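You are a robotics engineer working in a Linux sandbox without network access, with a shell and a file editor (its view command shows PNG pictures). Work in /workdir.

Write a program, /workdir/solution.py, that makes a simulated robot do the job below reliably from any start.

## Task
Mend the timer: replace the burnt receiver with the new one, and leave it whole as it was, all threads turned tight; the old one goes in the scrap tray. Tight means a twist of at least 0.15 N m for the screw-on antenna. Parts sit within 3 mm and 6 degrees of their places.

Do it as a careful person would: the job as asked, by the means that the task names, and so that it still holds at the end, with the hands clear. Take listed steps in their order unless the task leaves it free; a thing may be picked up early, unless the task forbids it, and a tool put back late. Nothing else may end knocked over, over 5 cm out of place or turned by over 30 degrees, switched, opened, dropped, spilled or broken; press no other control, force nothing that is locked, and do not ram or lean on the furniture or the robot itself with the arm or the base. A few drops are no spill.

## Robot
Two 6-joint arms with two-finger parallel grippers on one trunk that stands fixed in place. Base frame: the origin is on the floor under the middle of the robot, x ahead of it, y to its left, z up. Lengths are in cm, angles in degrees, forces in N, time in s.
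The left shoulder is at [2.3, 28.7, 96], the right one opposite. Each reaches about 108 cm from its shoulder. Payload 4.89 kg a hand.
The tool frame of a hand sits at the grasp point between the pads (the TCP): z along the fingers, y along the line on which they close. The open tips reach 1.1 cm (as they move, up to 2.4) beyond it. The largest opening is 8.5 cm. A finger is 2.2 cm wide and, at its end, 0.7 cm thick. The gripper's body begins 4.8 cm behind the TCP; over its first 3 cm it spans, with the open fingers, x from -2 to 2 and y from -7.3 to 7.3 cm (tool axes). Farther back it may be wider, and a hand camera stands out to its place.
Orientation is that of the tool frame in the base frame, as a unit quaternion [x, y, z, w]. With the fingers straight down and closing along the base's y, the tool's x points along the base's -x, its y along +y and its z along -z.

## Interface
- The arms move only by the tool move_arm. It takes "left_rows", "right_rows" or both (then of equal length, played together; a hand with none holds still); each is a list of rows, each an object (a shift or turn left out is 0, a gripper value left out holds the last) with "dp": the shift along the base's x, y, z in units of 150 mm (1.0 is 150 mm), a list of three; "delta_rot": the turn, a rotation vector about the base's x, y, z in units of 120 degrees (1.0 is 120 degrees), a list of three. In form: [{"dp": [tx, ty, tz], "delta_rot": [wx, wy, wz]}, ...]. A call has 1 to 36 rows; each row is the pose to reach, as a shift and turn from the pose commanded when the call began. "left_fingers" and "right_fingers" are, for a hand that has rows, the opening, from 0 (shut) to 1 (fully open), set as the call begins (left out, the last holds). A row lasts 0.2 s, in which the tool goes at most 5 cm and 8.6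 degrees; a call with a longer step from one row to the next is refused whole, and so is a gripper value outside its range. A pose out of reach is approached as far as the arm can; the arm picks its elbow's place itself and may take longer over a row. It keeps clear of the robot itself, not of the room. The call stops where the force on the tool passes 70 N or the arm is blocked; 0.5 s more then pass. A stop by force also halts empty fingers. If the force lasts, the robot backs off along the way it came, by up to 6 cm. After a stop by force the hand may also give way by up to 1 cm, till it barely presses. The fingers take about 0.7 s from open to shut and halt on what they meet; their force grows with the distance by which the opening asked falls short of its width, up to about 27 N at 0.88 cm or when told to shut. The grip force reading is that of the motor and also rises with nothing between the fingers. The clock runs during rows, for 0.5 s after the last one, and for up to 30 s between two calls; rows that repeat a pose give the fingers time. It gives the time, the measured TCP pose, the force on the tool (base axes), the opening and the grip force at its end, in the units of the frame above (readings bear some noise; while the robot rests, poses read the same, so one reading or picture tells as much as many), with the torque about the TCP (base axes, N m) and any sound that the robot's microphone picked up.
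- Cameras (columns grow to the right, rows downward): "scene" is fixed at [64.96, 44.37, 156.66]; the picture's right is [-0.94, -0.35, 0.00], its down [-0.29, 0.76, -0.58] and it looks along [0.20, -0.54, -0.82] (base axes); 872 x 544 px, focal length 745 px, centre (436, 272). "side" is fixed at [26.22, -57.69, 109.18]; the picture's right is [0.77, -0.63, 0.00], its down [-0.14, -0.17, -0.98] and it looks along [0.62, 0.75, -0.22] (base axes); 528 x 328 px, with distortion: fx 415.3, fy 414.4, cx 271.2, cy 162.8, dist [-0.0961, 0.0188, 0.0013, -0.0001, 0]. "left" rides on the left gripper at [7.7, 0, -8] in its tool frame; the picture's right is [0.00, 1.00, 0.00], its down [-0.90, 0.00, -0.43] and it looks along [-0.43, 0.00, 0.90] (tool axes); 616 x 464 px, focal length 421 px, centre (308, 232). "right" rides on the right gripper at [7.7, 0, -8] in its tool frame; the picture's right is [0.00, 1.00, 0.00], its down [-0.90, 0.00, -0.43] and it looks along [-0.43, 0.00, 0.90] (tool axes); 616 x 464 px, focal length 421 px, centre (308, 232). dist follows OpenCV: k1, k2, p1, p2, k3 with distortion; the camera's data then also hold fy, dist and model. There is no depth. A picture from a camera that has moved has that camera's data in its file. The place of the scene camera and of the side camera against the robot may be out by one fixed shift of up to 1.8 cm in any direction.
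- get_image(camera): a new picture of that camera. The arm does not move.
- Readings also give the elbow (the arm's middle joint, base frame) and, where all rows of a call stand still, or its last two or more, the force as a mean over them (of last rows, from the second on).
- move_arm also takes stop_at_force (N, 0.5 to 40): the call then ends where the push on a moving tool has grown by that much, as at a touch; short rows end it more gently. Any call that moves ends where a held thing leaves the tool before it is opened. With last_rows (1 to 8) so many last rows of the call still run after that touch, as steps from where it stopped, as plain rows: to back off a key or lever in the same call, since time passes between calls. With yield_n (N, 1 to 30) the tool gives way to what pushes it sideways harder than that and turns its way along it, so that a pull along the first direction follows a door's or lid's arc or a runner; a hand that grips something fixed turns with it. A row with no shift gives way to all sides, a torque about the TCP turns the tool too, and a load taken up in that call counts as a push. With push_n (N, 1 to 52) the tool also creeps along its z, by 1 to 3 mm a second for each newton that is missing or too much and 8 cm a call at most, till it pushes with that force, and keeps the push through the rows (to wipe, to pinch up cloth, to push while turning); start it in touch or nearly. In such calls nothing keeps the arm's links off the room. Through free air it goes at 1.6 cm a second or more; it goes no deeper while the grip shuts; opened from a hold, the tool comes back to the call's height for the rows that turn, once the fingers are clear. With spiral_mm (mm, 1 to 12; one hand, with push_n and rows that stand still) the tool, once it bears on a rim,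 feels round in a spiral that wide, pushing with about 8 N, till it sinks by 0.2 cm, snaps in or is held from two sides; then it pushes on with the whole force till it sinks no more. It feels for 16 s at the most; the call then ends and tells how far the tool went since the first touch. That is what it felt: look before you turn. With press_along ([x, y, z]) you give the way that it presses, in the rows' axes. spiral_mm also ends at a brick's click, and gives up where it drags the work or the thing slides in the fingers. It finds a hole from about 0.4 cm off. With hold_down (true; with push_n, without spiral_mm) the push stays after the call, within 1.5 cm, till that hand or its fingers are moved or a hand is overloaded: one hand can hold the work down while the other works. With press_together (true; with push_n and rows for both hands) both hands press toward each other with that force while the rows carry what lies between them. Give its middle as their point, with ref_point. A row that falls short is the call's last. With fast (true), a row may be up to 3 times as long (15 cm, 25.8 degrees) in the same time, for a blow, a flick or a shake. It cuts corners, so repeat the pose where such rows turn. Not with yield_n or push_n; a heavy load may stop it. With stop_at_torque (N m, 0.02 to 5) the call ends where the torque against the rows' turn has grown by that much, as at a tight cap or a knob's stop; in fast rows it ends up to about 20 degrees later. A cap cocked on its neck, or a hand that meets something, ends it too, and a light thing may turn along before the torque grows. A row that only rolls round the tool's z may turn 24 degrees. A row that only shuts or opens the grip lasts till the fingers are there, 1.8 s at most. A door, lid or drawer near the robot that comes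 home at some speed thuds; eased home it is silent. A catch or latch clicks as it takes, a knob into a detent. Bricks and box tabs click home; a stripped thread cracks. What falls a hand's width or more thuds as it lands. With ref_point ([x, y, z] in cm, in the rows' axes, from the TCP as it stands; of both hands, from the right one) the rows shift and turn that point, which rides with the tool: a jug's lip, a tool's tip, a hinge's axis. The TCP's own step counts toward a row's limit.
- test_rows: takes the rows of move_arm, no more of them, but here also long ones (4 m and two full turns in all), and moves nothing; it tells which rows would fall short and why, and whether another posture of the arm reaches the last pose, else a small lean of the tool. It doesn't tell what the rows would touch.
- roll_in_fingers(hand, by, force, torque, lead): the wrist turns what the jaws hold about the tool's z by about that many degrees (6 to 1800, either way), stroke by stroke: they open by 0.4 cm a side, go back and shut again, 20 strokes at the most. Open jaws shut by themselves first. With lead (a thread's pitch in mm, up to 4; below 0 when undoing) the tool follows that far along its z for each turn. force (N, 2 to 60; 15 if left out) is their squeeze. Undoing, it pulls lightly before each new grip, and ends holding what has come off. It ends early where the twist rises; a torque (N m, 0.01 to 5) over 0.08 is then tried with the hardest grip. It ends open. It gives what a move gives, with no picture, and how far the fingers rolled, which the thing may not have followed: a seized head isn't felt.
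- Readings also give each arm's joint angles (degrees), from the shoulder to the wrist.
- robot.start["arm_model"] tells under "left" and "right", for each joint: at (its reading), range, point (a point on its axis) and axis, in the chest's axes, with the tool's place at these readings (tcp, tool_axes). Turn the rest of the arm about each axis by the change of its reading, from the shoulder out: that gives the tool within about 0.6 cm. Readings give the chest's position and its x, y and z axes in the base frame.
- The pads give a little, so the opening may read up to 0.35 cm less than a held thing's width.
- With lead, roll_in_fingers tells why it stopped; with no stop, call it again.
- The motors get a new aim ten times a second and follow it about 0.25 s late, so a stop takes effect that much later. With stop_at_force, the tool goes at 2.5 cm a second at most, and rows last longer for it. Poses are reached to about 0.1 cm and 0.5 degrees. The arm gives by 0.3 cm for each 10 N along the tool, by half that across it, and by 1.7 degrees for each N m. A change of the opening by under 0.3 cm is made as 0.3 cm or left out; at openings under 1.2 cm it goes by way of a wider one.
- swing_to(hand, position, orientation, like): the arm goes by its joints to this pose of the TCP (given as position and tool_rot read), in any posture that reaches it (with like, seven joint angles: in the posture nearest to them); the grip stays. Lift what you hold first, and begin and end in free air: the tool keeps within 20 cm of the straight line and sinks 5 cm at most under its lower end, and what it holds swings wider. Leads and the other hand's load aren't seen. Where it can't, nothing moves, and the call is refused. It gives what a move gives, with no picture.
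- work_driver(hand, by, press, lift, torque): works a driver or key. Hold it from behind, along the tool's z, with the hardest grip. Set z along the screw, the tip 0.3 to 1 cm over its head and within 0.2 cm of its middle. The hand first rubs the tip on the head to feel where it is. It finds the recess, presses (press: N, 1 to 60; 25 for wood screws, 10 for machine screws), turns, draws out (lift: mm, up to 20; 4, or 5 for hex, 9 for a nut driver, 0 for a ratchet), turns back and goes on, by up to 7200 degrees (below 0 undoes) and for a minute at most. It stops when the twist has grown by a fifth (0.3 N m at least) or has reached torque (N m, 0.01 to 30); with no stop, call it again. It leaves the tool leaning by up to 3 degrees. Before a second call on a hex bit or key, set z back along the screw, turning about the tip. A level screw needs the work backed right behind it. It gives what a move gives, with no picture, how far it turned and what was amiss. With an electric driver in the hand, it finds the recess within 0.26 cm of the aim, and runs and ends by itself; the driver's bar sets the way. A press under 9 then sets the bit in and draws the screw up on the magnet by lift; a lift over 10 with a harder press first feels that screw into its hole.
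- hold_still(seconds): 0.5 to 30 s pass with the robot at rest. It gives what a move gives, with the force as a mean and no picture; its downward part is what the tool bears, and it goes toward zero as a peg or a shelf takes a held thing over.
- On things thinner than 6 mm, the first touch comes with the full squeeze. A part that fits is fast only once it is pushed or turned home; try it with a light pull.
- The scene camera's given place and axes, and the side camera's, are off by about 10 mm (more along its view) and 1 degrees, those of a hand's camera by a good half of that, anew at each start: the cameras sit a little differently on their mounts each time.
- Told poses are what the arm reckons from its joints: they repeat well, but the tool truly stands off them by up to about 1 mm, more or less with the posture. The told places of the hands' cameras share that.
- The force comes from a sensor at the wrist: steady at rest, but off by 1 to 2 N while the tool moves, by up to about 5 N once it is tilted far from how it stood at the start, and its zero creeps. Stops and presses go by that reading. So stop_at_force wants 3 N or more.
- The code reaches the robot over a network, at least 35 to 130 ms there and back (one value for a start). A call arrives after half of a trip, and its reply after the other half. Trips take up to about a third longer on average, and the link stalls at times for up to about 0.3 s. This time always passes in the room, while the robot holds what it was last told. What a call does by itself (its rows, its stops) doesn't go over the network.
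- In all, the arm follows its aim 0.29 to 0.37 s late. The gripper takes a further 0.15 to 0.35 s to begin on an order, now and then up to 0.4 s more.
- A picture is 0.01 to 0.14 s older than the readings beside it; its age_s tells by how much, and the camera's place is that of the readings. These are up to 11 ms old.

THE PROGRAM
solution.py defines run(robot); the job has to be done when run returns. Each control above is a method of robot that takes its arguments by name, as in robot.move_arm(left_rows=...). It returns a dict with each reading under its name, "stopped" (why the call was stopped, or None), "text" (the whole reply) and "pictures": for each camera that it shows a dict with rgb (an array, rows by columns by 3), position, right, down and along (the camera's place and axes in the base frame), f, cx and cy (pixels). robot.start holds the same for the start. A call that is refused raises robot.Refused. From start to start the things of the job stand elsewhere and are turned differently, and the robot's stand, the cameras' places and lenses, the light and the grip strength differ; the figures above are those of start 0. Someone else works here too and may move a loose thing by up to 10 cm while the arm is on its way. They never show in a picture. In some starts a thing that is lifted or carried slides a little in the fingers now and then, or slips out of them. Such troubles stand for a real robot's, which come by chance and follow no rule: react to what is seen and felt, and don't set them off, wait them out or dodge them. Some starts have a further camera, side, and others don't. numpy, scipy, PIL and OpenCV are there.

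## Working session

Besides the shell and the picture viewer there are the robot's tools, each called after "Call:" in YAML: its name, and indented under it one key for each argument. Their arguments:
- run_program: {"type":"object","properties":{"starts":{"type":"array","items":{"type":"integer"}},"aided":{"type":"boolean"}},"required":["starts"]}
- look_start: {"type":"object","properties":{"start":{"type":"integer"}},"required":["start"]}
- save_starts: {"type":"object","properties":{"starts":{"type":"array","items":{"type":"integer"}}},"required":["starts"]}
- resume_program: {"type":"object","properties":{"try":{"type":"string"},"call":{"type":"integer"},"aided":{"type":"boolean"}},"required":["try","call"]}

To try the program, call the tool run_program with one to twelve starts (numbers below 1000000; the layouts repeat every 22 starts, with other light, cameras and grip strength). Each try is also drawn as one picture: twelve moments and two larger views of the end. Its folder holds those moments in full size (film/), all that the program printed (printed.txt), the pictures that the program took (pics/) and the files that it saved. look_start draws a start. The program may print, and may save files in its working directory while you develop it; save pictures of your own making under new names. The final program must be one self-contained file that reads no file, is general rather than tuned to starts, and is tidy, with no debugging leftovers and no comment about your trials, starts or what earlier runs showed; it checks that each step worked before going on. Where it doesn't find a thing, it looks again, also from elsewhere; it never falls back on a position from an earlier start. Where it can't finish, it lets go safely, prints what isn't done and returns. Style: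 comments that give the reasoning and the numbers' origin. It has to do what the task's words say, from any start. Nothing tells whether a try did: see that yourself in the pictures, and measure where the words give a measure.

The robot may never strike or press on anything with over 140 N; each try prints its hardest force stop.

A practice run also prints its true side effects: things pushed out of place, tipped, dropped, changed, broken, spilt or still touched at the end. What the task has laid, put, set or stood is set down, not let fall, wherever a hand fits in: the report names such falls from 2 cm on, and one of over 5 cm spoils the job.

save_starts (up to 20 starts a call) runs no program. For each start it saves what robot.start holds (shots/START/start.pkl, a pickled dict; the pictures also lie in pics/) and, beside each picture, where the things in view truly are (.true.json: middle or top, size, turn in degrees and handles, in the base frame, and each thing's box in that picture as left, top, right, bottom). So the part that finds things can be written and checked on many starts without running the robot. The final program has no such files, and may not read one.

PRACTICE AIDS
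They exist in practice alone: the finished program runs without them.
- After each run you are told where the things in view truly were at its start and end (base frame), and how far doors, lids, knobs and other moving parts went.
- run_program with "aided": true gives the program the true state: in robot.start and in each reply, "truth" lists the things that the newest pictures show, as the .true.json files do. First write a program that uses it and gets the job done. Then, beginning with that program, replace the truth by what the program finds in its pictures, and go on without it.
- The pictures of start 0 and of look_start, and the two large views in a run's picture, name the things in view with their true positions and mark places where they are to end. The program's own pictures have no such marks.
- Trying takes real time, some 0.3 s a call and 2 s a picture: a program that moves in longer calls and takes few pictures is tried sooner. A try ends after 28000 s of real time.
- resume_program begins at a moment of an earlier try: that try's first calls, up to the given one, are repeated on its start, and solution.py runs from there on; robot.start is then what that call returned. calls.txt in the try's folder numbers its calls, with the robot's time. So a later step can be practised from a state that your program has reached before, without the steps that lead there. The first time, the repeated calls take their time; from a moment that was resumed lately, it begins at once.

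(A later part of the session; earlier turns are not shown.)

```bash
cd /workdir/runs; awk '/STEP cover_on/{f=1} f' 029_start84/log.txt | cut -c1-230 | head -190
```

```text
STEP cover_on [] snap 6 call 144
    r #145 t273.7 n14 {'ight_fingers': 0.94} p[ 77.57 -18.99  85.24] e[ 0.04  0.   -0.04] F[ 1.4 -0.1 -0.7] Mz0.09 w8.0  
   pic 35
   track cover at [ 77.49 -16.69  76.8 ] yaw 0.9 tilt 0.0 ERR [0.19 0.31 0.2 ] dyaw -0.1 truetilt 0 share 1.00 0.0s
    r #147 t277.7 n11 {'top_at_force': 5} p[ 77.49 -16.69  78.31] e[ 0.04 -0.   -0.04] F[ 0.9 -0.8 -0.1] Mz0.07 w8.0  
   pic 36
   track cover at [ 77.49 -16.75  76.79] yaw 1.0 tilt 0.0 ERR [0.19 0.25 0.19] dyaw -0.0 truetilt 0 share 1.00 0.0s
    r #149 t280.1 n1 {'ight_fingers': 0.0} p[ 77.49 -16.7   78.33] e[ 0.04 -0.01 -0.02] F[ 0.8 -0.6  0.7] Mz0.06 w5.6  
   take right hold [-0.57  0.    1.43] grip [ 16.  16. -89.] 8.0 share 0.00 0.0s
    r #150 t283.6 n14 {'top_at_force': 15} p[ 77.53 -16.72  85.08] e[ 0.08 -0.03 -0.07] F[ 0.8 -1.  -1.7] Mz0.03 w5.6  
    r #151 t286.5 n11  p[87.3   0.18 89.69] e[ 0.11  0.02 -0.1 ] F[ 1.4 -0.8 -1.7] Mz0.08 w5.6  
   pic 37
   measure_hold hold [-0.65  0.06  1.52] cover at [87.36  0.09 88.04] yaw -0.5 tilt 0.4 ERR [0.06 0.19 0.34] dyaw -0.5 truetilt 1 share 0.75 0.2s
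    r #153 t289.1 n8 {'top_at_force': 5} p[87.03  0.18 86.06] e[ 0.01  0.   -0.11] F[ 0.9 -0.6 -1.4] Mz0.06 w5.6  
    r #154 t291.9 n10 {'top_at_force': 5} p[87.19  0.1  81.09] e[ 0.08 -0.09 -0.08] F[ 1.1 -0.5 -1.3] Mz0.07 w5.6  
   pic 38
   measure_hold hold [-0.66  0.08  1.54] cover at [87.28  0.01 79.41] yaw 0.1 tilt 0.2 ERR [0.08 0.21 0.31] dyaw 0.1 truetilt 1 share 0.87 0.2s
    r #156 t293.5 n3 {'top_at_force': 5} p[87.11  0.29 81.  ] e[ 0.08 -0.    0.12] F[ 2.2 -1.4  1.5] Mz0.08 w5.6  
    r #157 t294.8 n7 {'top_at_force': 8} p[87.1  0.3 81. ] e[0.07 0.01 1.82] F[ 1.3 -0.9 -0.3] Mz0.08 w5.6 stopped in row 3 (right hand): the force on the tool changed by as much as was asked; the commanded pose now l 
   pic 39
   measure_hold hold [-0.66  0.09  1.55] cover at [87.2   0.2  79.32] yaw 0.2 tilt 0.4 ERR [0.1  0.2  0.32] dyaw 0.2 truetilt 1 share 0.88 0.2s
    r #159 t299.9 n4 {'push_n': 10, 'press_along': '', 'spiral_mm': 3} p[87.49  0.38 79.99] e[ 0.39  0.08 -1.01] F[ 1.3 -1.   4.9] Mz0.05 w5.6 stopped in row 4 (right hand): it sank and bears again, or is held from two sides; the 
   pic 40
   measure_hold hold [-0.67  0.1   1.64] cover at [87.59  0.29 78.22] yaw -0.1 tilt 0.5 ERR [0.09 0.19 0.22] dyaw -0.1 truetilt 0 share 0.88 0.1s
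    r #161 t303.6 n14 {'top_at_force': 15} p[87.52  0.4  86.47] e[ 0.03  0.02 -0.02] F[ 0.9 -0.6 -1.8] Mz0.04 w5.6  
  !! cover_on Astray the cover did not go down share 1.00
PRINT Again, since the cover did not go down.
STEP cover_on [] snap 7 call 161
    r #162 t304.9 n3  p[87.14  0.19 89.98] e[ 0.05  0.01 -0.05] F[ 0.9 -0.7 -1.2] Mz0.04 w5.6  
   pic 41
   measure_hold hold [-0.66  0.1   1.69] cover at [87.25  0.14 88.17] yaw 0.5 tilt 0.5 ERR [0.15 0.24 0.17] dyaw -0.5 truetilt 1 share 0.93 0.2s
    r #164 t307.6 n8 {'top_at_force': 5} p[87.06  0.21 86.24] e[ 0.03  0.04 -0.04] F[ 1.  -1.  -1.3] Mz0.07 w5.6  
    r #165 t310.4 n10 {'top_at_force': 5} p[87.09  0.13 81.19] e[ 0.04 -0.01 -0.08] F[ 1.2 -0.8 -1.1] Mz0.09 w5.6  
   pic 42
   measure_hold hold [-0.66  0.11  1.68] cover at [87.2   0.07 79.38] yaw 0.1 tilt 0.3 ERR [0.1  0.27 0.18] dyaw 0.1 truetilt 0 share 0.93 0.2s
    r #167 t311.8 n2 {'top_at_force': 5} p[87.06  0.16 81.  ] e[ 0.03 -0.03  0.  ] F[ 1.2 -0.5 -1.2] Mz0.07 w5.6  
    r #168 t313.1 n7 {'top_at_force': 8} p[87.08  0.16 80.99] e[ 0.05 -0.03  1.69] F[ 1.3 -0.7 -0.7] Mz0.07 w5.6 stopped in row 3 (right hand): the force on the tool changed by as much as was asked; the commanded pose now l 
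   pic 43
   measure_hold hold [-0.66  0.12  1.69] cover at [87.22  0.1  79.18] yaw 0.2 tilt 0.3 ERR [0.12 0.3  0.18] dyaw 0.2 truetilt 1 share 0.94 0.2s
    r #170 t319.6 n4 {'push_n': 10, 'press_along': '', 'spiral_mm': 3} p[87.51  0.27 79.98] e[ 0.43  0.11 -1.01] F[ 1.4 -0.2  5.7] Mz0.07 w5.6 stopped in row 4 (right hand): it sank and bears again, or is held from two sides; the 
    r #171 t320.9 n1 {'ight_fingers': 0.94} p[87.5   0.28 79.98] e[-0.01  0.01  0.  ] F[ 0.7 -0.4 -0.7] Mz0.04 w8.03  
    r #172 t322.8 n6  p[87.52 -1.97 86.27] e[ 0.    0.   -0.02] F[ 1.1 -0.9 -1.1] Mz0.06 w8.03  
    r #173 t326.4 n15 {'ight_fingers': 1.0} p[86.49 -0.29 93.82] e[ 0.07  0.01 -0.04] F[-0.4 -0.2 -1.3] Mz0.0 w8.52  
   pic 44
   cover_on RESULT cover at [87.2   0.12 78.02] yaw 0.4 tilt 0.2 ERR [-0.3   0.12  0.02] dyaw 0.4 truetilt 0 share 1.00 0.6s
STEP antenna_on [] snap 8 call 174
    r #175 t328.6 n6 {'ight_fingers': 0.54} p[ 90.12 -16.59  85.  ] e[-0.01 -0.01 -0.05] F[ 0.  -0.6 -1. ] Mz0.01 w4.64  
   pic 45
   track antenna at [ 90.09 -16.59  76.01] yaw 0.3 tilt 0.0 ERR [-0.21  0.11  0.01] dyaw 31.3 truetilt 0 share 0.80 0.0s
    r #177 t330.0 n3  p[ 90.13 -16.56  82.23] e[ 0.04  0.03 -0.03] F[ 0.2 -0.6 -0.5] Mz0.01 w4.64  
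   pic 46
   track antenna at [ 90.12 -16.56  76.01] yaw 0.2 tilt 0.0 ERR [-0.18  0.14  0.01] dyaw 31.2 truetilt 0 share 0.89 0.0s
    r #179 t333.3 n8 {'top_at_force': 5} p[ 90.12 -16.57  76.64] e[ 0.04  0.02 -0.05] F[ 0.1 -0.5 -0.7] Mz0.02 w4.64  
   pic 47
   track antenna at [ 90.13 -16.56  76.02] yaw 0.1 tilt 0.0 ERR [-0.17  0.14  0.02] dyaw 31.1 truetilt 0 share 0.71 0.0s
    r #181 t334.7 n1 {'ight_fingers': 0.0} p[ 90.12 -16.57  76.64] e[ 0.04  0.02 -0.05] F[-0.  -0.4 -0.4] Mz0.01 w2.76  
   take right hold [-0.01  0.    0.61] grip [0. 0. 0.] 4.6 share 0.00 0.0s
    r #182 t336.0 n3 {'top_at_force': 8} p[ 90.1  -16.59  77.81] e[ 0.02  0.   -0.08] F[ 0.  -0.7 -0.8] Mz-0.01 w2.76  
    r #183 t339.3 n13  p[87.18  0.1  88.28] e[-0.   -0.01 -0.02] F[ 0.2 -0.9 -1. ] Mz0.02 w2.76  
   pic 48
   measure_hold hold [-0.01  0.    0.61] antenna at [87.22  0.11 87.66] yaw 0.2 tilt 2.8 ERR [-0.18  0.01 -0.04] dyaw 32.2 truetilt 3 share 0.13 0.1s
    r #185 t341.6 n7 {'top_at_force': 5} p[87.23  0.13 85.43] e[0.04 0.01 0.02] F[ 0.6 -0.4 -0.7] Mz0.01 w2.76  
   pic 49
   measure_hold hold [-0.01  0.    0.61] antenna at [87.24  0.14 84.81] yaw 0.3 tilt 0.5 ERR [-0.26  0.04  0.01] dyaw 32.3 truetilt 0 share 0.22 0.2s
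    r #187 t343.2 n3 {'top_at_force': 5} p[87.14  0.1  84.48] e[ 0.   -0.    0.01] F[ 0.2 -0.7 -1.1] Mz0.0 w2.76  
    r #188 t344.8 n7 {'top_at_force': 4} p[87.27  0.01 83.74] e[ 0.09 -0.1   0.36] F[-2.5 -0.3 -4. ] Mz-0.01 w2.72 stopped in row 5 (right hand): the force on the tool changed by as much as was asked; the commanded pose now l 
    r #189 t346.3 n4 {'push_n': 10, 'press_along': ''} p[87.23  0.04 83.73] e[-0.04  0.03 -0.01] F[ 0.2 -2.1  8.7] Mz0.01 w2.72  
    r #190 t347.8 n4 {'op_at_torque': 0.12} p[87.36  0.23 83.68] e[ 0.13  0.19 -0.05] F[10.2  4.3  7.4] Mz0.06 w2.72  
    r #191 t348.9 n2  p[87.36  0.23 83.68] e[ 0.13  0.19 -0.35] F[10.6  5.4  2.6] Mz0.02 w2.72  
    r #192 t349.8 n1  p[87.36  0.23 83.68] e[ 0.13  0.19 -0.05] F[10.8  5.7  6.8] Mz0.03 w2.72  
    r #193 t351.9 n1 {'ight_fingers': 0.49} p[87.37  0.23 83.68] e[ 0.14  0.19 -0.05] F[ 0.7 -0.5 -0.8] Mz0.01 w4.2  
    r #194 t352.8 n1  p[87.18  0.09 83.06] e[-0.05  0.05 -0.67] F[ 0.  -0.2 -0.8] Mz0.01 w4.2  
    r #195 t353.7 n1 {'ight_fingers': 0.49} p[87.18  0.09 83.06] e[-0.05  0.05 -0.67] F[ 0.1 -0.1 -0.9] Mz0.02 w4.2  
    r #196 t356.9 n11  p[87.08  0.22 82.82] e[-0.11  0.11 -0.4 ] F[-2.3  0.5  6. ] Mz-0.04 w4.24  
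    r #197 t358.7 n1 {'ight_fingers': 0.0} p[87.12  0.08 83.01] e[-0.07 -0.03 -0.21] F[-2.  -1.6  7. ] Mz0.01 w2.72  
    r #198 t359.8 n20 {'op_at_torque': 0.12} p[87.14  0.17 82.99] e[-0.05  0.06 -0.15] F[ 0.2 -0.5  2.1] Mz-0.04 w2.72 stopped in row 3 (right hand): the torque grew by the amount asked; the commanded pose is now the measured one 
    r #199 t360.7 n1  p[87.15  0.19 82.99] e[0.01 0.02 0.  ] F[ 1.4  0.5 -0.3] Mz0.06 w2.72  
    r #200 t361.6 n1  p[87.16  0.22 82.99] e[0.02 0.05 0.  ] F[ 1.7  0.8 -1. ] Mz0.04 w2.72  
    r #201 t362.5 n1  p[87.19  0.24 82.99] e[0.05 0.07 0.  ] F[ 6.5  4.7 -1.5] Mz0.09 w2.72  
    r #202 t363.4 n1  p[87.21  0.26 82.99] e[0.07 0.09 0.  ] F[ 6.4  4.7 -1.7] Mz0.13 w2.72  
    r #203 t364.4 n1  p[87.23  0.28 82.99] e[0.09 0.11 0.  ] F[ 7.4  5.3 -1.7] Mz0.11 w2.72  
    r #204 t365.3 n1  p[87.23  0.28 83.  ] e[0.09 0.11 0.01] F[ 7.7  5.2 -2.3] Mz0.11 w2.72  
    r #205 t366.2 n1  p[87.24  0.29 83.  ] e[0.1  0.12 0.01] F[13.8 10.  -3. ] Mz0.12 w2.72  
    r #206 t367.1 n1  p[87.27  0.31 83.  ] e[0.13 0.14 0.01] F[15.  10.  -3.5] Mz0.15 w2.72  
    r #207 t367.9 n1  p[87.3   0.34 83.  ] e[0.16 0.17 0.01] F[14.7 10.7 -2.1] Mz0.19 w2.72  
    r #208 t368.8 n1  p[87.32  0.35 83.  ] e[0.18 0.18 0.01] F[14.1  9.2 -1.5] Mz0.19 w2.72  
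    r #209 t369.9 n1  p[87.34  0.36 83.  ] e[0.2  0.19 0.01] F[23.  14.3 -2.7] Mz0.23 w2.72  
    r #210 t370.8 n1  p[87.34  0.36 83.  ] e[0.2  0.19 0.01] F[19.1 11.5 -2.9] Mz0.17 w2.72  
    r #211 t371.7 n1  p[87.37  0.37 83.  ] e[0.23 0.2  0.01] F[21.7 12.7 -3.7] Mz0.17 w2.72  
    r #212 t373.9 n1 {'ight_fingers': 0.49} p[87.38  0.37 83.  ] e[0.24 0.2  0.01] F[ 1.  -0.1 -1. ] Mz0.0 w4.2  
    r #213 t375.5 n5  p[87.21  0.13 83.22] e[0.02 0.02 0.  ] F[-0.3 -0.8 -1.4] Mz0.01 w4.2  
    r #214 t376.9 n1 {'ight_fingers': 0.0} p[87.21  0.09 83.25] e[ 0.02 -0.02  0.03] F[-0.6 -1.  -0.7] Mz-0.03 w2.72  
    r #215 t383.1 n20 {'op_at_torque': 0.12} p[87.34 -0.2  83.18] e[ 0.15 -0.31  0.04] F[ 7.8 -4.8  1.1] Mz0.0 w2.72  
    r #216 t385.3 n1 {'ight_fingers': 0.49} p[87.34 -0.2  83.18] e[ 0.15 -0.31  0.04] F[ 0.8 -0.8 -0.2] Mz0.0 w4.2  
    r #217 t388.8 n14  p[87.2   0.1  83.16] e[ 0.01 -0.01 -0.06] F[ 0.3 -0.4 -1.2] Mz0.01 w4.2  
    r #218 t390.9 n1 {'ight_fingers': 0.0} p[87.18  0.08 83.19] e[-0.01 -0.03 -0.03] F[ 0.2 -1.1 -0.8] Mz0.01 w2.76  
    r #219 t397.1 n20 {'op_at_torque': 0.12} p[87.33 -0.18 83.12] e[ 0.14 -0.29 -0.02] F[ 9.1 -4.7 -0.8] Mz0.01 w2.76  
    r #220 t399.3 n1 {'ight_fingers': 0.49} p[87.33 -0.18 83.13] e[ 0.14 -0.29 -0.01] F[ 0.8 -0.6 -0.7] Mz0.0 w4.2  
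    r #221 t402.8 n14  p[87.18  0.1  83.16] e[-0.01 -0.01 -0.06] F[ 0.3  0.2 -0.8] Mz0.01 w4.2  
    r #222 t404.8 n1 {'ight_fingers': 0.0} p[87.16  0.07 83.29] e[-0.03 -0.04  0.07] F[-0.3 -1.2  0.7] Mz0.0 w2.76  
    r #223 t411.3 n20 {'op_at_torque': 0.12} p[87.38 -0.14 83.24] e[ 0.19 -0.25  0.1 ] F[ 3.8 -6.   1.6] Mz0.03 w2.76  
    r #224 t413.0 n1 {'ight_fingers': 0.49} p[87.38 -0.15 83.23] e[ 0.19 -0.26  0.09] F[ 0.3 -0.4 -0.2] Mz0.01 w4.2  
    r #225 t416.5 n14  p[87.2   0.09 83.21] e[ 0.01 -0.02 -0.01] F[ 0.  -0.3 -0.8] Mz0.0 w4.2  
    r #226 t418.2 n1 {'ight_fingers': 0.0} p[87.19  0.06 83.22] e[-0.   -0.05  0.  ] F[-0.3 -0.4 -0.8] Mz-0.02 w2.76  
    r #227 t424.5 n20 {'op_at_torque': 0.12} p[87.35 -0.17 83.15] e[ 0.16 -0.28  0.01] F[ 8.8 -4.8 -0.9] Mz0.01 w2.72  
    r #228 t426.2 n1 {'ight_fingers': 0.49} p[87.35 -0.18 83.15] e[ 0.16 -0.29  0.01] F[ 0.6 -0.5 -0.8] Mz0.0 w4.2  
    r #229 t429.8 n14  p[87.18  0.08 83.18] e[-0.01 -0.03 -0.04] F[-0.1 -0.3 -1. ] Mz0.0 w4.2  
    r #230 t431.1 n1 {'ight_fingers': 0.0} p[87.17  0.07 83.18] e[-0.02 -0.04 -0.04] F[-0.1 -0.6 -0.6] Mz-0.03 w2.76  
    r #231 t433.4 n20 {'op_at_torque': 0.12} p[87.42  0.33 83.14] e[0.23 0.22 0.  ] F[10.6  4.3 -1.3] Mz0.03 w2.76 stopped in row 5 (right hand): the torque grew by the amount asked; the commanded pose is now the measured one 
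    r #232 t434.3 n1  p[87.44  0.33 83.14] e[0.02 0.   0.  ] F[ 8.6  5.3 -0.9] Mz0.06 w2.76  
    r #233 t435.2 n1  p[87.46  0.33 83.14] e[0.04 0.   0.  ] F[13.8  6.2 -1.2] Mz0.07 w2.76  
    r #234 t436.1 n1  p[87.51  0.34 83.16] e[0.09 0.01 0.02] F[15.1  6.5 -0.9] Mz0.08 w2.76  
    r #235 t436.9 n1  p[87.53  0.34 83.16] e[0.11 0.01 0.02] F[15.7  6.7 -0.8] Mz0.08 w2.76  
    r #236 t437.8 n1  p[87.55  0.33 83.16] e[0.13 0.   0.02] F[16.   7.2 -0.8] Mz0.08 w2.76  
    r #237 t438.9 n1  p[87.55  0.34 83.15] e[0.13 0.01 0.01] F[16.1  7.3 -1.3] Mz0.07 w2.76  
    r #238 t439.7 n1  p[87.58  0.33 83.14] e[0.16 0.   0.  ] F[10.6  1.5 -0.9] Mz0.06 w2.76  
    r #239 t440.6 n1  p[87.6   0.33 83.14] e[0.18 0.   0.  ] F[ 9.4  1.7 -0.8] Mz0.05 w2.76  
    r #240 t441.8 n1  p[87.61  0.32 83.15] e[ 0.19 -0.01  0.01] F[ 9.6  1.1 -0.5] Mz0.05 w2.76  
    r #241 t442.7 n1  p[87.63  0.31 83.15] e[ 0.21 -0.02  0.01] F[ 6.9 -0.4 -1. ] Mz0.05 w2.76  
    r #242 t443.6 n1  p[87.64  0.3  83.15] e[ 0.22 -0.03  0.01] F[15.6  2.7 -1.3] Mz0.07 w2.76  
    r #243 t444.5 n1  p[87.66  0.29 83.15] e[ 0.24 -0.04  0.01] F[17.4  3.5 -0.8] Mz0.07 w2.76  
    r #244 t445.4 n1  p[87.71  0.27 83.16] e[ 0.29 -0.06  0.02] F[18.4  4.  -0.7] Mz0.07 w2.76  
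    r #245 t447.7 n1 {'ight_fingers': 0.49} p[87.71  0.26 83.16] e[ 0.29 -0.07  0.02] F[ 2.2  0.5 -1. ] Mz0.0 w4.2  
    r #246 t449.8 n7  p[87.14  0.09 83.36] e[-0.05 -0.02  0.14] F[ 0.1  0.  -0.4] Mz0.0 w4.2  
    r #247 t451.7 n1 {'ight_fingers': 0.0} p[87.14  0.08 83.33] e[-0.05 -0.03  0.11] F[ 0.7 -0.8  0.2] Mz-0.01 w2.76  
    r #248 t453.7 n20 {'op_at_torque': 0.12} p[87.44  0.34 83.3 ] e[0.25 0.23 0.16] F[ 3.   0.6 -1. ] Mz-0.02 w2.76 stopped in row 6 (right hand): the torque grew by the amount asked; the commanded pose is now the measured one 
    r #249 t454.6 n1  p[87.46  0.34 83.3 ] e[0.02 0.   0.  ] F[ 8.3  4.7 -1. ] Mz0.07 w2.76  
    r #250 t455.4 n1  p[87.48  0.34 83.3 ] e[0.04 0.   0.  ] F[13.6  6.  -0.9] Mz0.08 w2.76  
    r #251 t456.3 n1  p[87.49  0.35 83.3 ] e[0.05 0.01 0.  ] F[13.8  5.7 -0.7] Mz0.08 w2.76  
    r #252 t457.2 n1  p[87.52  0.35 83.29] e[ 0.08  0.01 -0.01] F[13.8  5.8 -0.7] Mz0.09 w2.76  
    r #253 t458.1 n1  p[87.54  0.35 83.29] e[ 0.1   0.01 -0.01] F[14.4  6.1 -0.5] Mz0.09 w2.76  
    r #254 t459.0 n1  p[87.54  0.33 83.3 ] e[ 0.1  -0.01  0.  ] F[18.2  6.4 -0.8] Mz0.09 w2.76  
    r #255 t459.9 n1  p[87.57  0.32 83.3 ] e[ 0.13 -0.02  0.  ] F[19.7  6.8 -0.9] Mz0.09 w2.76  
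    r #256 t460.8 n1  p[87.59  0.32 83.3 ] e[ 0.15 -0.02  0.  ] F[20.4  7.  -0.9] Mz0.09 w2.76  
    r #257 t461.6 n1  p[87.62  0.34 83.28] e[ 0.18  0.   -0.02] F[10.3  1.8 -1. ] Mz0.06 w2.76  
    r #258 t462.5 n1  p[87.64  0.33 83.28] e[ 0.2  -0.01 -0.02] F[18.1  4.8 -0.9] Mz0.08 w2.76  
    r #259 t463.4 n1  p[87.66  0.32 83.28] e[ 0.22 -0.02 -0.02] F[17.6  3.9 -0.5] Mz0.08 w2.76  
    r #260 t464.3 n1  p[87.67  0.29 83.28] e[ 0.23 -0.05 -0.02] F[17.6  3.9 -0.8] Mz0.06 w2.76  
    r #261 t465.2 n1  p[87.69  0.27 83.28] e[ 0.25 -0.07 -0.02] F[17.3  3.6 -1. ] Mz0.06 w2.76  
    r #262 t467.3 n1 {'ight_fingers': 0.49} p[87.7   0.26 83.29] e[ 0.26 -0.08 -0.01] F[ 1.6  0.2 -1.2] Mz-0.01 w4.2  
    r #263 t469.4 n7  p[87.13  0.09 83.25] e[-0.06 -0.02  0.03] F[ 0.3 -0.5 -1.3] Mz0.01 w4.2  
    r #264 t471.3 n1 {'ight_fingers': 0.0} p[87.13  0.06 83.3 ] e[-0.06 -0.05  0.08] F[ 0.1 -1.6 -0.8] Mz0.0 w2.72  
    r #265 t473.1 n20 {'op_at_torque': 0.12} p[87.38  0.37 83.3 ] e[0.19 0.26 0.16] F[ 3.6  0.9 -0.9] Mz-0.01 w2.72 stopped in row 5 (right hand): the torque grew by the amount asked; the commanded pose is now the measured one 
    r #266 t473.9 n1  p[87.4   0.38 83.3 ] e[0.02 0.01 0.  ] F[ 8.7  4.5 -0.6] Mz0.06 w2.72  
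    r #267 t474.8 n1  p[87.42  0.38 83.3 ] e[0.04 0.01 0.  ] F[12.9  5.2 -0.6] Mz0.08 w2.72  
    r #268 t475.7 n1  p[87.43  0.4  83.31] e[0.05 0.03 0.01] F[14.4  5.  -0.8] Mz0.09 w2.72  
    r #269 t476.6 n1  p[87.45  0.4  83.31] e[0.07 0.03 0.01] F[14.8  5.4 -1. ] Mz0.08 w2.72  
    r #270 t477.5 n1  p[87.48  0.4  83.31] e[0.1  0.03 0.01] F[13.4  5.2 -1. ] Mz0.08 w2.72  
    r #271 t478.4 n1  p[87.54  0.38 83.28] e[ 0.16  0.01 -0.02] F[13.4  5.1 -1.2] Mz0.08 w2.72  
    r #272 t479.5 n1  p[87.56  0.37 83.27] e[ 0.18  0.   -0.03] F[23.2  9.8 -0.8] Mz0.11 w2.72  
    r #273 t480.5 n1  p[87.59  0.37 83.27] e[ 0.21  0.   -0.03] F[16.2  6.9 -0.6] Mz0.09 w2.72  
    r #274 t481.4 n1  p[87.59  0.39 83.3 ] e[0.21 0.02 0.  ] F[17.7  6.2 -0.6] Mz0.09 w2.72  
    r #275 t482.3 n1  p[87.61  0.38 83.3 ] e[0.23 0.01 0.  ] F[18.1  6.5 -0.8] Mz0.07 w2.72  
    r #276 t483.2 n1  p[87.63  0.38 83.29] e[ 0.25  0.01 -0.01] F[23.1  7.2 -0.8] Mz0.1 w2.72  
    r #277 t484.1 n1  p[87.68  0.33 83.28] e[ 0.3  -0.04 -0.02] F[24.4  7.7 -1. ] Mz0.09 w2.72  
    r #278 t484.9 n1  p[87.7   0.32 83.28] e[ 0.32 -0.05 -0.02] F[24.   7.6 -0.6] Mz0.08 w2.72  
    r #279 t487.1 n1 {'ight_fingers': 0.49} p[87.71  0.31 83.29] e[ 0.33 -0.06 -0.01] F[ 0.9 -0.5 -0.7] Mz0.0 w4.2  
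    r #280 t489.1 n7  p[87.14  0.1  83.28] e[-0.05 -0.01  0.06] F[ 0.  -0.4 -1.4] Mz0.01 w4.2  
    r #281 t491.0 n1 {'ight_fingers': 0.0} p[87.15  0.07 83.28] e[-0.04 -0.04  0.06] F[ 0.2 -1.  -1.2] Mz0.01 w2.72  
    r #282 t493.0 n20 {'op_at_torque': 0.12} p[87.39  0.36 83.28] e[0.2  0.25 0.14] F[ 6.7  4.9 -1. ] Mz0.01 w2.72 stopped in row 5 (right hand): the torque grew by the amount asked; the commanded pose is now the measured one 
    r #283 t493.9 n1  p[87.41  0.36 83.28] e[0.02 0.   0.  ] F[ 8.5  4.7 -0.6] Mz0.05 w2.72  
    r #284 t494.8 n1  p[87.43  0.37 83.28] e[0.04 0.01 0.  ] F[13.4  5.7 -0.7] Mz0.08 w2.72  
    r #285 t495.7 n1  p[87.49  0.39 83.28] e[0.1  0.03 0.  ] F[13.7  6.  -1.3] Mz0.08 w2.72  
    r #286 t496.6 n1  p[87.52  0.39 83.28] e[0.13 0.03 0.  ] F[13.1  6.  -0.7] Mz0.07 w2.72  
    r #287 t497.5 n1  p[87.54  0.39 83.28] e[0.15 0.03 0.  ] F[14.2  6.4 -1.1] Mz0.08 w2.72  
    r #288 t498.3 n1  p[87.56  0.37 83.27] e[ 0.17  0.01 -0.01] F[16.9  7.3 -0.6] Mz0.08 w2.72  
    r #289 t499.2 n1  p[87.58  0.37 83.27] e[ 0.19  0.01 -0.01] F[21.   7.9 -1. ] Mz0.1 w2.72  
    r #290 t500.3 n1  p[87.61  0.36 83.27] e[ 0.22  0.   -0.01] F[10.1  3.1 -0.6] Mz0.05 w2.72  
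    r #291 t501.2 n1  p[87.63  0.35 83.27] e[ 0.24 -0.01 -0.01] F[18.4  6.5 -0.8] Mz0.08 w2.72  
    r #292 t502.1 n1  p[87.65  0.34 83.27] e[ 0.26 -0.02 -0.01] F[16.2  2.8 -0.8] Mz0.06 w2.72  
    r #293 t503.0 n1  p[87.68  0.33 83.27] e[ 0.29 -0.03 -0.01] F[18.4  4.  -1.3] Mz0.08 w2.72  
    r #294 t503.9 n1  p[87.7   0.3  83.29] e[ 0.31 -0.06  0.01] F[17.7  4.3 -0.5] Mz0.07 w2.72  
    r #295 t504.8 n1  p[87.72  0.29 83.29] e[ 0.33 -0.07  0.01] F[18.7  4.5 -0.9] Mz0.07 w2.72  
    r #296 t506.9 n1 {'ight_fingers': 0.49} p[87.72  0.28 83.29] e[ 0.33 -0.08  0.01] F[ 1.  -0.  -0.7] Mz0.0 w4.2  
    r #297 t509.0 n7  p[87.14  0.07 83.33] e[-0.05 -0.04  0.11] F[ 0.1 -0.7 -1.5] Mz0.0 w4.2  
    r #298 t510.8 n1 {'ight_fingers': 0.0} p[87.14  0.06 83.28] e[-0.05 -0.05  0.06] F[ 0.4 -1.1 -0.3] Mz-0.03 w2.76  
    r #299 t513.0 n20 {'op_at_torque': 0.12} p[87.37  0.36 83.28] e[0.18 0.25 0.14] F[ 7.8  4.5 -1. ] Mz0.0 w2.76 stopped in row 5 (right hand): the torque grew by the amount asked; the commanded pose is now the measured one 
    r #300 t513.9 n1  p[87.39  0.36 83.28] e[0.02 0.   0.  ] F[ 7.8  5.4 -1.3] Mz0.06 w2.76  
    r #301 t514.8 n1  p[87.41  0.37 83.28] e[0.04 0.01 0.  ] F[13.1  5.2 -1.2] Mz0.08 w2.76  
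    r #302 t515.7 n1  p[87.45  0.37 83.26] e[ 0.08  0.01 -0.02] F[13.9  6.3 -1.4] Mz0.08 w2.76  
    r #303 t516.6 n1  p[87.47  0.38 83.26] e[ 0.1   0.02 -0.02] F[13.   5.8 -1.3] Mz0.08 w2.76  
    r #304 t517.4 n1  p[87.5   0.38 83.26] e[ 0.13  0.02 -0.02] F[14.3  6.3 -1.1] Mz0.07 w2.76  
    r #305 t518.3 n1  p[87.52  0.36 83.29] e[0.15 0.   0.01] F[15.3  6.7 -1.5] Mz0.09 w2.76  
    r #306 t519.2 n1  p[87.54  0.35 83.29] e[ 0.17 -0.01  0.01] F[21.8  7.8 -0.7] Mz0.1 w2.76  
    r #307 t520.1 n1  p[87.57  0.34 83.29] e[ 0.2  -0.02  0.01] F[23.5  9.7 -1.7] Mz0.1 w2.76  
    r #308 t521.0 n1  p[87.6   0.35 83.27] e[ 0.23 -0.01 -0.01] F[17.4  7.  -1. ] Mz0.08 w2.76  
    r #309 t521.9 n1  p[87.62  0.34 83.27] e[ 0.25 -0.02 -0.01] F[17.3  6.9 -1. ] Mz0.07 w2.76  
    r #310 t522.7 n1  p[87.64  0.33 83.27] e[ 0.27 -0.03 -0.01] F[23.3  8.1 -1.4] Mz0.08 w2.76  
    r #311 t523.9 n1  p[87.67  0.33 83.26] e[ 0.3  -0.03 -0.02] F[24.5  9.1 -1.4] Mz0.09 w2.76  
    r #312 t524.7 n1  p[87.69  0.31 83.26] e[ 0.32 -0.05 -0.02] F[24.2  9.2 -1. ] Mz0.08 w2.76  
```

View /workdir/runs/029_start84/film.png

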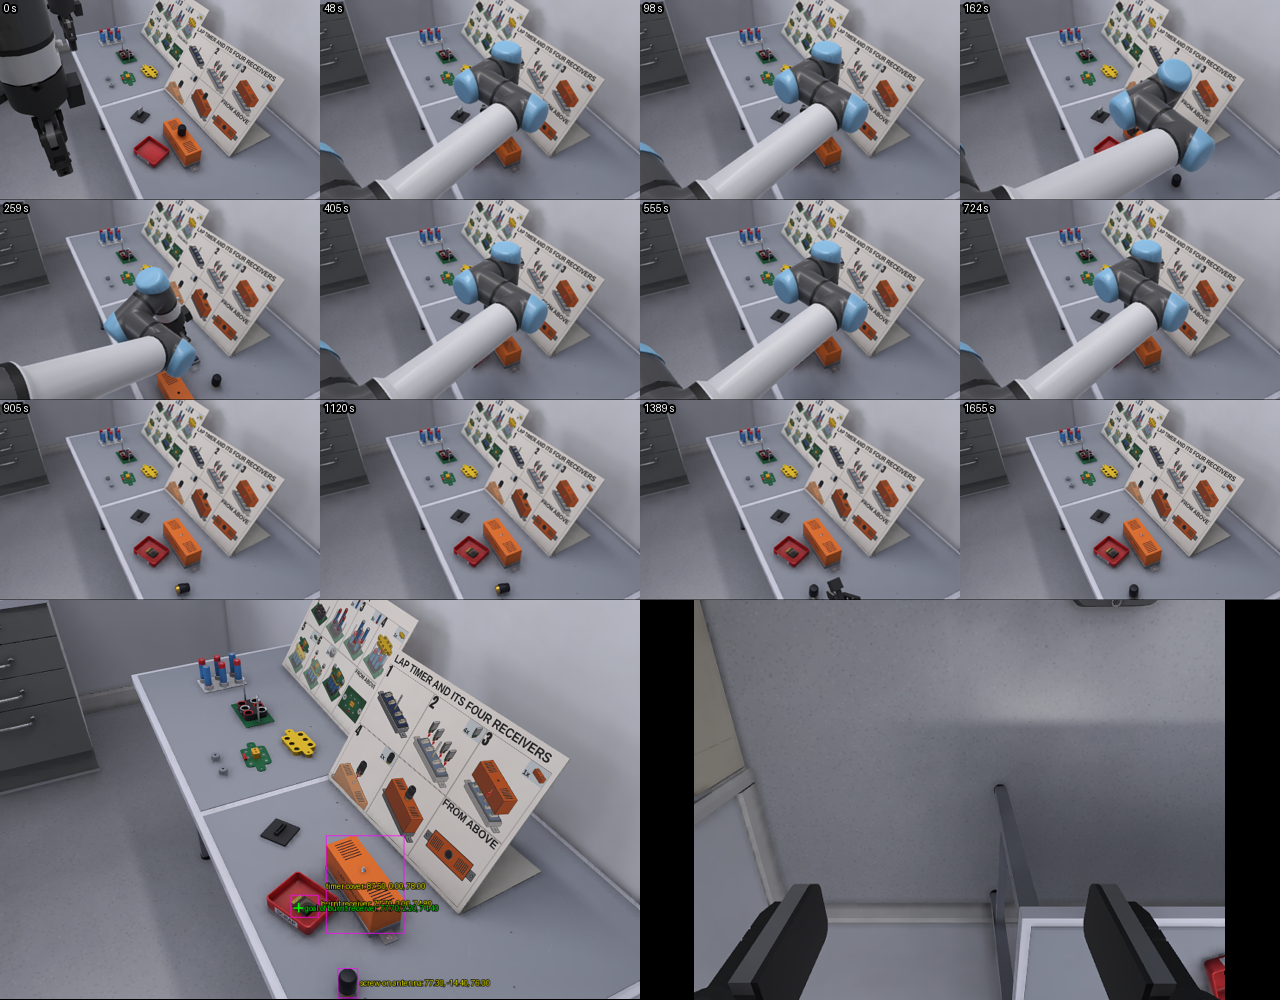

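```bash
cd /workdir/runs; grep -v '^    [lr] #' 029_start84/log.txt | grep -v '^   pic' | cut -c1-200 | head -60; echo; sed -n 1,60p 029_start84/log.txt | cut -c1-160
```

```text
STEP find_timer [] snap 0 call 0
   survey left 5 timer [87.5  -0.   73.97] 0.03 mount [-0.16 -0.03  0.44] share 0.98 0.8s
   survey right 5 timer [87.27  0.26 73.95] 0.29 mount [ 0.38 -0.59 -0.45] share 0.98 0.7s
STEP antenna_off [] snap 1 call 22
   track antenna at [87.23  0.16 82.61] yaw 0.3 tilt 0.0 ERR [-0.27  0.16  0.01] dyaw 0.3 truetilt 0 share 0.97 0.0s
   take right hold [-0.   -0.    0.28] grip [0. 0. 0.] 4.6 share 0.00 0.0s
   measure_hold hold [0.01 0.01 0.52] antenna at [ 90.35 -16.71  81.28] yaw 0.5 tilt 0.1 ERR [-0.05 -0.01 -0.22] dyaw 31.5 truetilt 0 share 0.31 0.1s
   track antenna at [ 90.13 -16.58  76.01] yaw 0.3 tilt 0.0 ERR [-0.17  0.12  0.01] dyaw 31.3 truetilt 0 share 0.80 0.0s
   put done share 0.80 0.2s
STEP cover_off [] snap 2 call 79
   track cover at [87.66  0.29 78.21] yaw 0.3 tilt 0.0 ERR [0.16 0.29 0.21] dyaw 0.3 truetilt 0 share 1.00 0.0s
   track cover at [87.65  0.25 78.18] yaw 0.3 tilt 0.0 ERR [0.15 0.25 0.18] dyaw 0.3 truetilt 0 share 1.00 0.0s
   take right hold [-0.59  0.    1.42] grip [ 16.  16. -89.] 8.0 share 0.00 0.0s
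   measure_hold hold [-0.69  0.05  1.57] cover at [ 77.45 -16.86  81.89] yaw -0.3 tilt 0.4 ERR [0.05 0.24 0.39] dyaw -0.3 truetilt 1 share 0.73 0.1s
   track cover at [ 77.49 -16.7   76.77] yaw 0.9 tilt 0.0 ERR [0.19 0.3  0.17] dyaw -0.1 truetilt 0 share 1.00 0.0s
   put done share 1.00 0.2s
STEP spot_burnt [] snap 3 call 92
   measure_board [87.47 -0.01 73.97] -0.01 share 0.89 0.0s
STEP burnt_out [] snap 4 call 97
STEP find ['scrap tray'] snap 4 call 97
   inspect scrap tray spot [77.63  2.09 75.45] -> share 0.79 at [77.73  2.06 75.28] z [0. 0. 1.] share 0.79 0.2s
   find scrap tray at [77.73  2.06 75.15] yaw 23.4 tilt 0.0 ERR [ 0.03 -0.04 -0.05] dyaw 0.4 truetilt 0 share 0.79 0.3s
   measure_board [87.18  0.15 73.92] 0.31 share 0.83 0.0s
   track burnt receiver at [87.19 -2.45 78.02] yaw 0.3 tilt 0.0 ERR [-0.31  0.15 -0.08] dyaw 0.3 truetilt 0 share 0.83 0.0s
   measure_board [87.2   0.15 73.93] 0.10 share 0.71 0.0s
   track burnt receiver at [87.2  -2.45 78.03] yaw 0.1 tilt 0.0 ERR [-0.3   0.15 -0.07] dyaw 0.1 truetilt 0 share 0.71 0.0s
   take right hold [0.27 0.   2.67] grip [  0. -22.   0.] 1.45 share 0.00 0.0s
   track scrap tray at [77.39  2.1  75.1 ] yaw 23.5 tilt 0.0 ERR [-0.31 -0.   -0.1 ] dyaw 0.5 truetilt 0 share 0.83 0.0s
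   measure_hold hold [0.27 0.   2.67] burnt receiver at [77.37  2.1  81.73] yaw 23.1 tilt 0.3 ERR [-0.23 -0.1  -0.07] dyaw 0.1 truetilt 0 share 0.28 0.1s
   track scrap tray at [77.36  2.23 75.24] yaw 23.6 tilt 0.0 ERR [-0.34  0.13  0.04] dyaw 0.6 truetilt 0 share 1.00 0.0s
STEP new_in [] snap 5 call 118
   track holder at [81.05 20.12 74.7 ] yaw 34.6 tilt 0.0 ERR [-0.05  0.02 -0.  ] dyaw 0.6 truetilt 0 share 0.96 0.0s
   track holder at [80.76 20.04 74.69] yaw 34.8 tilt 0.0 ERR [-0.34 -0.06 -0.01] dyaw 0.8 truetilt 0 share 0.94 0.0s
   track new receiver at [80.76 20.04 76.64] yaw 34.8 tilt 0.0 ERR [-0.34 -0.06 -0.06] dyaw 0.8 truetilt 0 share 0.94 0.0s
   track holder at [80.75 20.05 74.67] yaw 34.9 tilt 0.0 ERR [-0.35 -0.05 -0.03] dyaw 0.9 truetilt 0 share 0.95 0.0s
   track new receiver at [80.75 20.05 76.62] yaw 34.9 tilt 0.0 ERR [-0.35 -0.05 -0.08] dyaw 0.9 truetilt 0 share 0.95 0.0s
   track holder at [80.79 20.06 74.66] yaw 34.7 tilt 0.0 ERR [-0.31 -0.04 -0.04] dyaw 0.7 truetilt 0 share 0.93 0.0s
   track new receiver at [80.79 20.06 76.61] yaw 34.7 tilt 0.0 ERR [-0.31 -0.04 -0.09] dyaw 0.7 truetilt 0 share 0.93 0.0s
   take right hold [0.27 0.   2.62] grip [  0. -22.   0.] 1.45 share 0.00 0.0s
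   measure_hold hold [0.27 0.   2.62] new receiver at [87.16 -2.45 86.54] yaw 0.2 tilt 0.5 ERR [-0.24 -0.05 -0.16] dyaw 0.2 truetilt 1 share 0.23 0.1s
   measure_board [87.16  0.11 73.91] 0.22 share 0.89 0.0s
   measure_hold hold [0.25 0.08 2.6 ] new receiver at [87.16 -2.44 80.68] yaw 0.1 tilt 0.3 ERR [-0.24  0.06 -0.12] dyaw 0.1 truetilt 0 share 0.43 0.1s
   measure_board [87.17  0.14 73.91] 0.14 share 0.87 0.0s
   measure_hold hold [0.42 0.13 3.03] new receiver at [87.23 -2.42 78.7 ] yaw -0.0 tilt 0.2 ERR [-0.27  0.18 -0.6 ] dyaw -0.0 truetilt 0 share 0.67 0.1s
   measure_board [87.2   0.14 73.91] 0.02 share 0.76 0.0s
   measure_board [87.19  0.11 73.92] 0.19 share 0.57 0.0s
   new_in RESULT new receiver at [87.31 -2.5  77.9 ] yaw 0.2 tilt 1.6 ERR [-0.19  0.1  -0.2 ] dyaw 0.2 truetilt 0 share 0.96 1.1s
STEP cover_on [] snap 6 call 144
   track cover at [ 77.49 -16.69  76.8 ] yaw 0.9 tilt 0.0 ERR [0.19 0.31 0.2 ] dyaw -0.1 truetilt 0 share 1.00 0.0s
   track cover at [ 77.49 -16.75  76.79] yaw 1.0 tilt 0.0 ERR [0.19 0.25 0.19] dyaw -0.0 truetilt 0 share 1.00 0.0s
   take right hold [-0.57  0.    1.43] grip [ 16.  16. -89.] 8.0 share 0.00 0.0s
   measure_hold hold [-0.65  0.06  1.52] cover at [87.36  0.09 88.04] yaw -0.5 tilt 0.4 ERR [0.06 0.19 0.34] dyaw -0.5 truetilt 1 share 0.75 0.2s
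   measure_hold hold [-0.66  0.08  1.54] cover at [87.28  0.01 79.41] yaw 0.1 tilt 0.2 ERR [0.08 0.21 0.31] dyaw 0.1 truetilt 1 share 0.87 0.2s
   measure_hold hold [-0.66  0.09  1.55] cover at [87.2   0.2  79.32] yaw 0.2 tilt 0.4 ERR [0.1  0.2  0.32] dyaw 0.2 truetilt 1 share 0.88 0.2s
   measure_hold hold [-0.67  0.1   1.64] cover at [87.59  0.29 78.22] yaw -0.1 tilt 0.5 ERR [0.09 0.19 0.22] dyaw -0.1 truetilt 0 share 0.88 0.1s
  !! cover_on Astray the cover did not go down share 1.00
PRINT Again, since the cover did not go down.
STEP cover_on [] snap 7 call 161
   measure_hold hold [-0.66  0.1   1.69] cover at [87.25  0.14 88.17] yaw 0.5 tilt 0.5 ERR [0.15 0.24 0.17] dyaw -0.5 truetilt 1 share 0.93 0.2s
   measure_hold hold [-0.66  0.11  1.68] cover at [87.2   0.07 79.38] yaw 0.1 tilt 0.3 ERR [0.1  0.27 0.18] dyaw 0.1 truetilt 0 share 0.93 0.2s

STEP find_timer [] snap 0 call 0
    r #1 t3.6 n8  p[ 35.93 -41.96 107.79] e[-0.08  0.05 -0.01] F[0.1 0.  0.3] Mz-0.01 w8.52  
    l #2 t5.9 n8 {'left_fingers': 1.0} p[ 77.02  13.48 104.09] e[-0.05  0.07  0.01] F[-0.2  0.2 -0.5] Mz0.0 w8.52  
   pic 0
    l #4 t9.1 n11 {'left_fingers': 1.0} p[86.3   2.31 93.15] e[-0.03  0.    0.  ] F[-0.8  1.2  0.4] Mz0.0 w8.52  
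   pic 1
    l #6 t13.0 n15 {'left_fingers': 1.0} p[81.58  0.18 90.96] e[-0.05  0.08  0.04] F[0.3 0.3 0.3] Mz-0.01 w8.52  
   pic 2
    l #8 t15.5 n8 {'left_fingers': 1.0} p[85.26 -1.07 95.2 ] e[-0.04  0.02 -0.02] F[-0.2  0.8  0.2] Mz-0.03 w8.52  
   pic 3
    l #10 t18.1 n8 {'left_fingers': 1.0} p[85.82  0.29 94.38] e[-0.04  0.07 -0.  ] F[-0.7  0.4 -0.2] Mz-0.01 w8.52  
   pic 4
   survey left 5 timer [87.5  -0.   73.97] 0.03 mount [-0.16 -0.03  0.44] share 0.98 0.8s
    l #12 t23.2 n17  p[36.05 42.01 98.71] e[0.04 0.02 0.06] F[ 0.4  1.1 -0.5] Mz-0.01 w8.52  
    r #13 t26.7 n14 {'ight_fingers': 1.0} p[ 76.09 -13.07 107.79] e[-0.05  0.01 -0.01] F[-0.5  0.   0.5] Mz0.0 w8.52  
   pic 5
    r #15 t29.8 n11 {'ight_fingers': 1.0} p[87.48 -1.53 92.02] e[-0.03  0.06  0.02] F[ 0.3 -0.2 -0.4] Mz0.01 w8.52  
   pic 6
    r #17 t33.7 n15 {'ight_fingers': 1.0} p[82.32  0.63 90.76] e[-0.   -0.04 -0.  ] F[ 0.5 -0.5  0.3] Mz0.02 w8.52  
   pic 7
    r #19 t36.2 n8 {'ight_fingers': 1.0} p[85.76  0.29 94.64] e[ 0.02 -0.05 -0.02] F[-0.6  0.   0. ] Mz0.0 w8.52  
   pic 8
    r #21 t38.7 n8 {'ight_fingers': 1.0} p[86.55 -0.11 93.87] e[-0.02 -0.01 -0.  ] F[-0.2  0.1 -0.1] Mz0.01 w8.52  
   pic 9
   survey right 5 timer [87.27  0.26 73.95] 0.29 mount [ 0.38 -0.59 -0.45] share 0.98 0.7s
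STEP antenna_off [] snap 1 call 22
    r #23 t41.6 n3 {'ight_fingers': 0.54} p[87.2   0.28 88.35] e[-0.07  0.02 -0.  ] F[ 0.  -0.3  0.1] Mz0.02 w4.6  
   pic 10
   track antenna at [87.23  0.16 82.61] yaw 0.3 tilt 0.0 ERR [-0.27  0.16  0.01] dyaw 0.3 truetilt 0 share 0.97 0.0s
    r #25 t44.7 n8 {'top_at_force': 5} p[87.33  0.25 83.28] e[-0.01  0.01  0.02] F[ 0.1 -0.1  0.3] Mz0.01 w4.6  
    r #26 t46.0 n1 {'ight_fingers': 0.49} p[87.33  0.25 83.27] e[-0.01  0.01  0.01] F[-0.4 -0.3 -0.3] Mz0.01 w4.2  
    r #27 t48.0 n6  p[87.3   0.24 83.33] e[ 0.03 -0.02  0.08] F[-0.4 -0.2 -0.1] Mz0.0 w4.2  
    r #28 t50.0 n1 {'ight_fingers': 0.0} p[87.52  0.07 83.34] e[ 0.25 -0.19  0.09] F[ 8.3 -0.8 -0.5] Mz0.05 w2.76  
    r #29 t53.5 n14  p[87.55 -0.01 83.39] e[ 0.28 -0.27  0.06] F[ 7.2 -4.2  0. ] Mz-0.03 w2.76  
    r #30 t54.6 n2  p[87.55 -0.01 83.39] e[ 0.28 -0.27 -0.24] F[ 4.3 -6.  -2.8] Mz-0.02 w2.76  
    r #31 t55.5 n1  p[87.55 -0.01 83.39] e[ 0.28 -0.27  0.06] F[ 6.  -5.   0.1] Mz-0.02 w2.76  
    r #32 t57.2 n1 {'ight_fingers': 0.49} p[87.55 -0.03 83.39] e[ 0.28 -0.29  0.06] F[-0.5  0.1  0. ] Mz-0.01 w4.2  
    r #33 t60.7 n14  p[87.25  0.2  83.21] e[-0.02 -0.06 -0.04] F[-0.1 -0.1 -0.6] Mz-0.02 w4.2  
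    r #34 t62.2 n1 {'ight_fingers': 0.0} p[87.53  0.05 83.28] e[ 0.26 -0.21  0.03] F[ 4.4 -2.2 -0.2] Mz-0.01 w2.76  
    r #35 t65.8 n14  p[87.54 -0.01 83.33] e[ 0.27 -0.27 -0.  ] F[ 7.1 -4.7 -0.2] Mz-0.02 w2.76  
    r #36 t66.9 n2  p[87.54 -0.01 83.33] e[ 0.27 -0.27 -0.3 ] F[ 4.2 -6.3 -5. ] Mz-0.02 w2.76  
    r #37 t67.8 n1  p[87.54 -0.01 83.33] e[ 0.27 -0.27 -0.  ] F[ 6.6 -4.8 -0.3] Mz-0.02 w2.76  
    r #38 t69.5 n1 {'ight_fingers': 0.49} p[87.54 -0.03 83.33] e[ 0.27 -0.29 -0.  ] F[-0.2  0.1 -0.2] Mz0.0 w4.24  
    r #39 t73.0 n14  p[87.33  0.27 83.15] e[ 0.06  0.01 -0.1 ] F[-0.6 -0.2 -0.1] Mz0.0 w4.2  
    r #40 t74.5 n1 {'ight_fingers': 0.0} p[87.53  0.05 83.37] e[ 0.26 -0.21  0.12] F[ 4.9 -1.9  0.4] Mz0.02 w2.76  
    r #41 t78.1 n14  p[87.56 -0.   83.42] e[ 0.29 -0.26  0.09] F[-0.1 -8.6 -0.3] Mz-0.02 w2.76  
    r #42 t79.1 n2  p[87.56 -0.   83.42] e[ 0.29 -0.26 -0.21] F[ 0.7 -9.  -3.9] Mz-0.02 w2.76  
    r #43 t80.0 n1  p[87.56 -0.   83.42] e[ 0.29 -0.26  0.09] F[ 5.3 -6.3  0.7] Mz0.0 w2.76  
    r #44 t81.7 n1 {'ight_fingers': 0.49} p[87.57 -0.02 83.42] e[ 0.3  -0.28  0.09] F[-0.5 -0.4 -0.1] Mz0.0 w4.2  
    r #45 t85.4 n14  p[87.2   0.24 83.26] e[-0.07 -0.02  0.01] F[ 0.2 -0.5 -0.6] Mz0.0 w4.2  
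    r #46 t87.5 n1 {'ight_fingers': 0.0} p[87.46 -0.04 83.31] e[ 0.19 -0.3   0.06] F[ 4.6 -3.3  0.4] Mz-0.01 w2.76  
    r #47 t91.0 n14  p[87.45  0.01 83.36] e[ 0.18 -0.25  0.03] F[ 9.6 -2.3 -0.8] Mz-0.02 w2.76  
    r #48 t92.1 n2  p[87.46  0.01 83.34] e[ 0.19 -0.25 -0.29] F[ 8.3 -4.1 -6.2] Mz0.0 w2.76  
    r #49 t93.0 n1  p[87.46  0.01 83.34] e[ 0.19 -0.25  0.01] F[ 8.4 -3.3 -0.5] Mz0.0 w2.76  
    r #50 t94.7 n1 {'ight_fingers': 0.49} p[87.46 -0.01 83.34] e[ 0.19 -0.27  0.01] F[ 0.2 -0.4 -0.6] Mz0.01 w4.2  
    r #51 t98.2 n14  p[87.21  0.24 83.25] e[-0.06 -0.02 -0.  ] F[-0.4 -0.9 -0.4] Mz0.0 w4.2  
    r #52 t100.1 n1 {'ight_fingers': 0.0} p[87.47 -0.02 83.34] e[ 0.2  -0.28  0.09] F[ 4.3 -4.5  0.9] Mz0.0 w2.76  
    r #53 t103.6 n14  p[87.46  0.03 83.39] e[ 0.19 -0.23  0.06] F[ 8.9 -2.2 -0.1] Mz-0.03 w2.76  
    r #54 t104.6 n2  p[87.46  0.03 83.39] e[ 0.19 -0.23 -0.24] F[ 7.7 -2.4 -3.2] Mz0.01 w2.76  
    r #55 t105.5 n1  p[87.46  0.03 83.39] e[ 0.19 -0.23  0.06] F[ 9.4 -1.7 -0.2] Mz0.0 w2.76  
```

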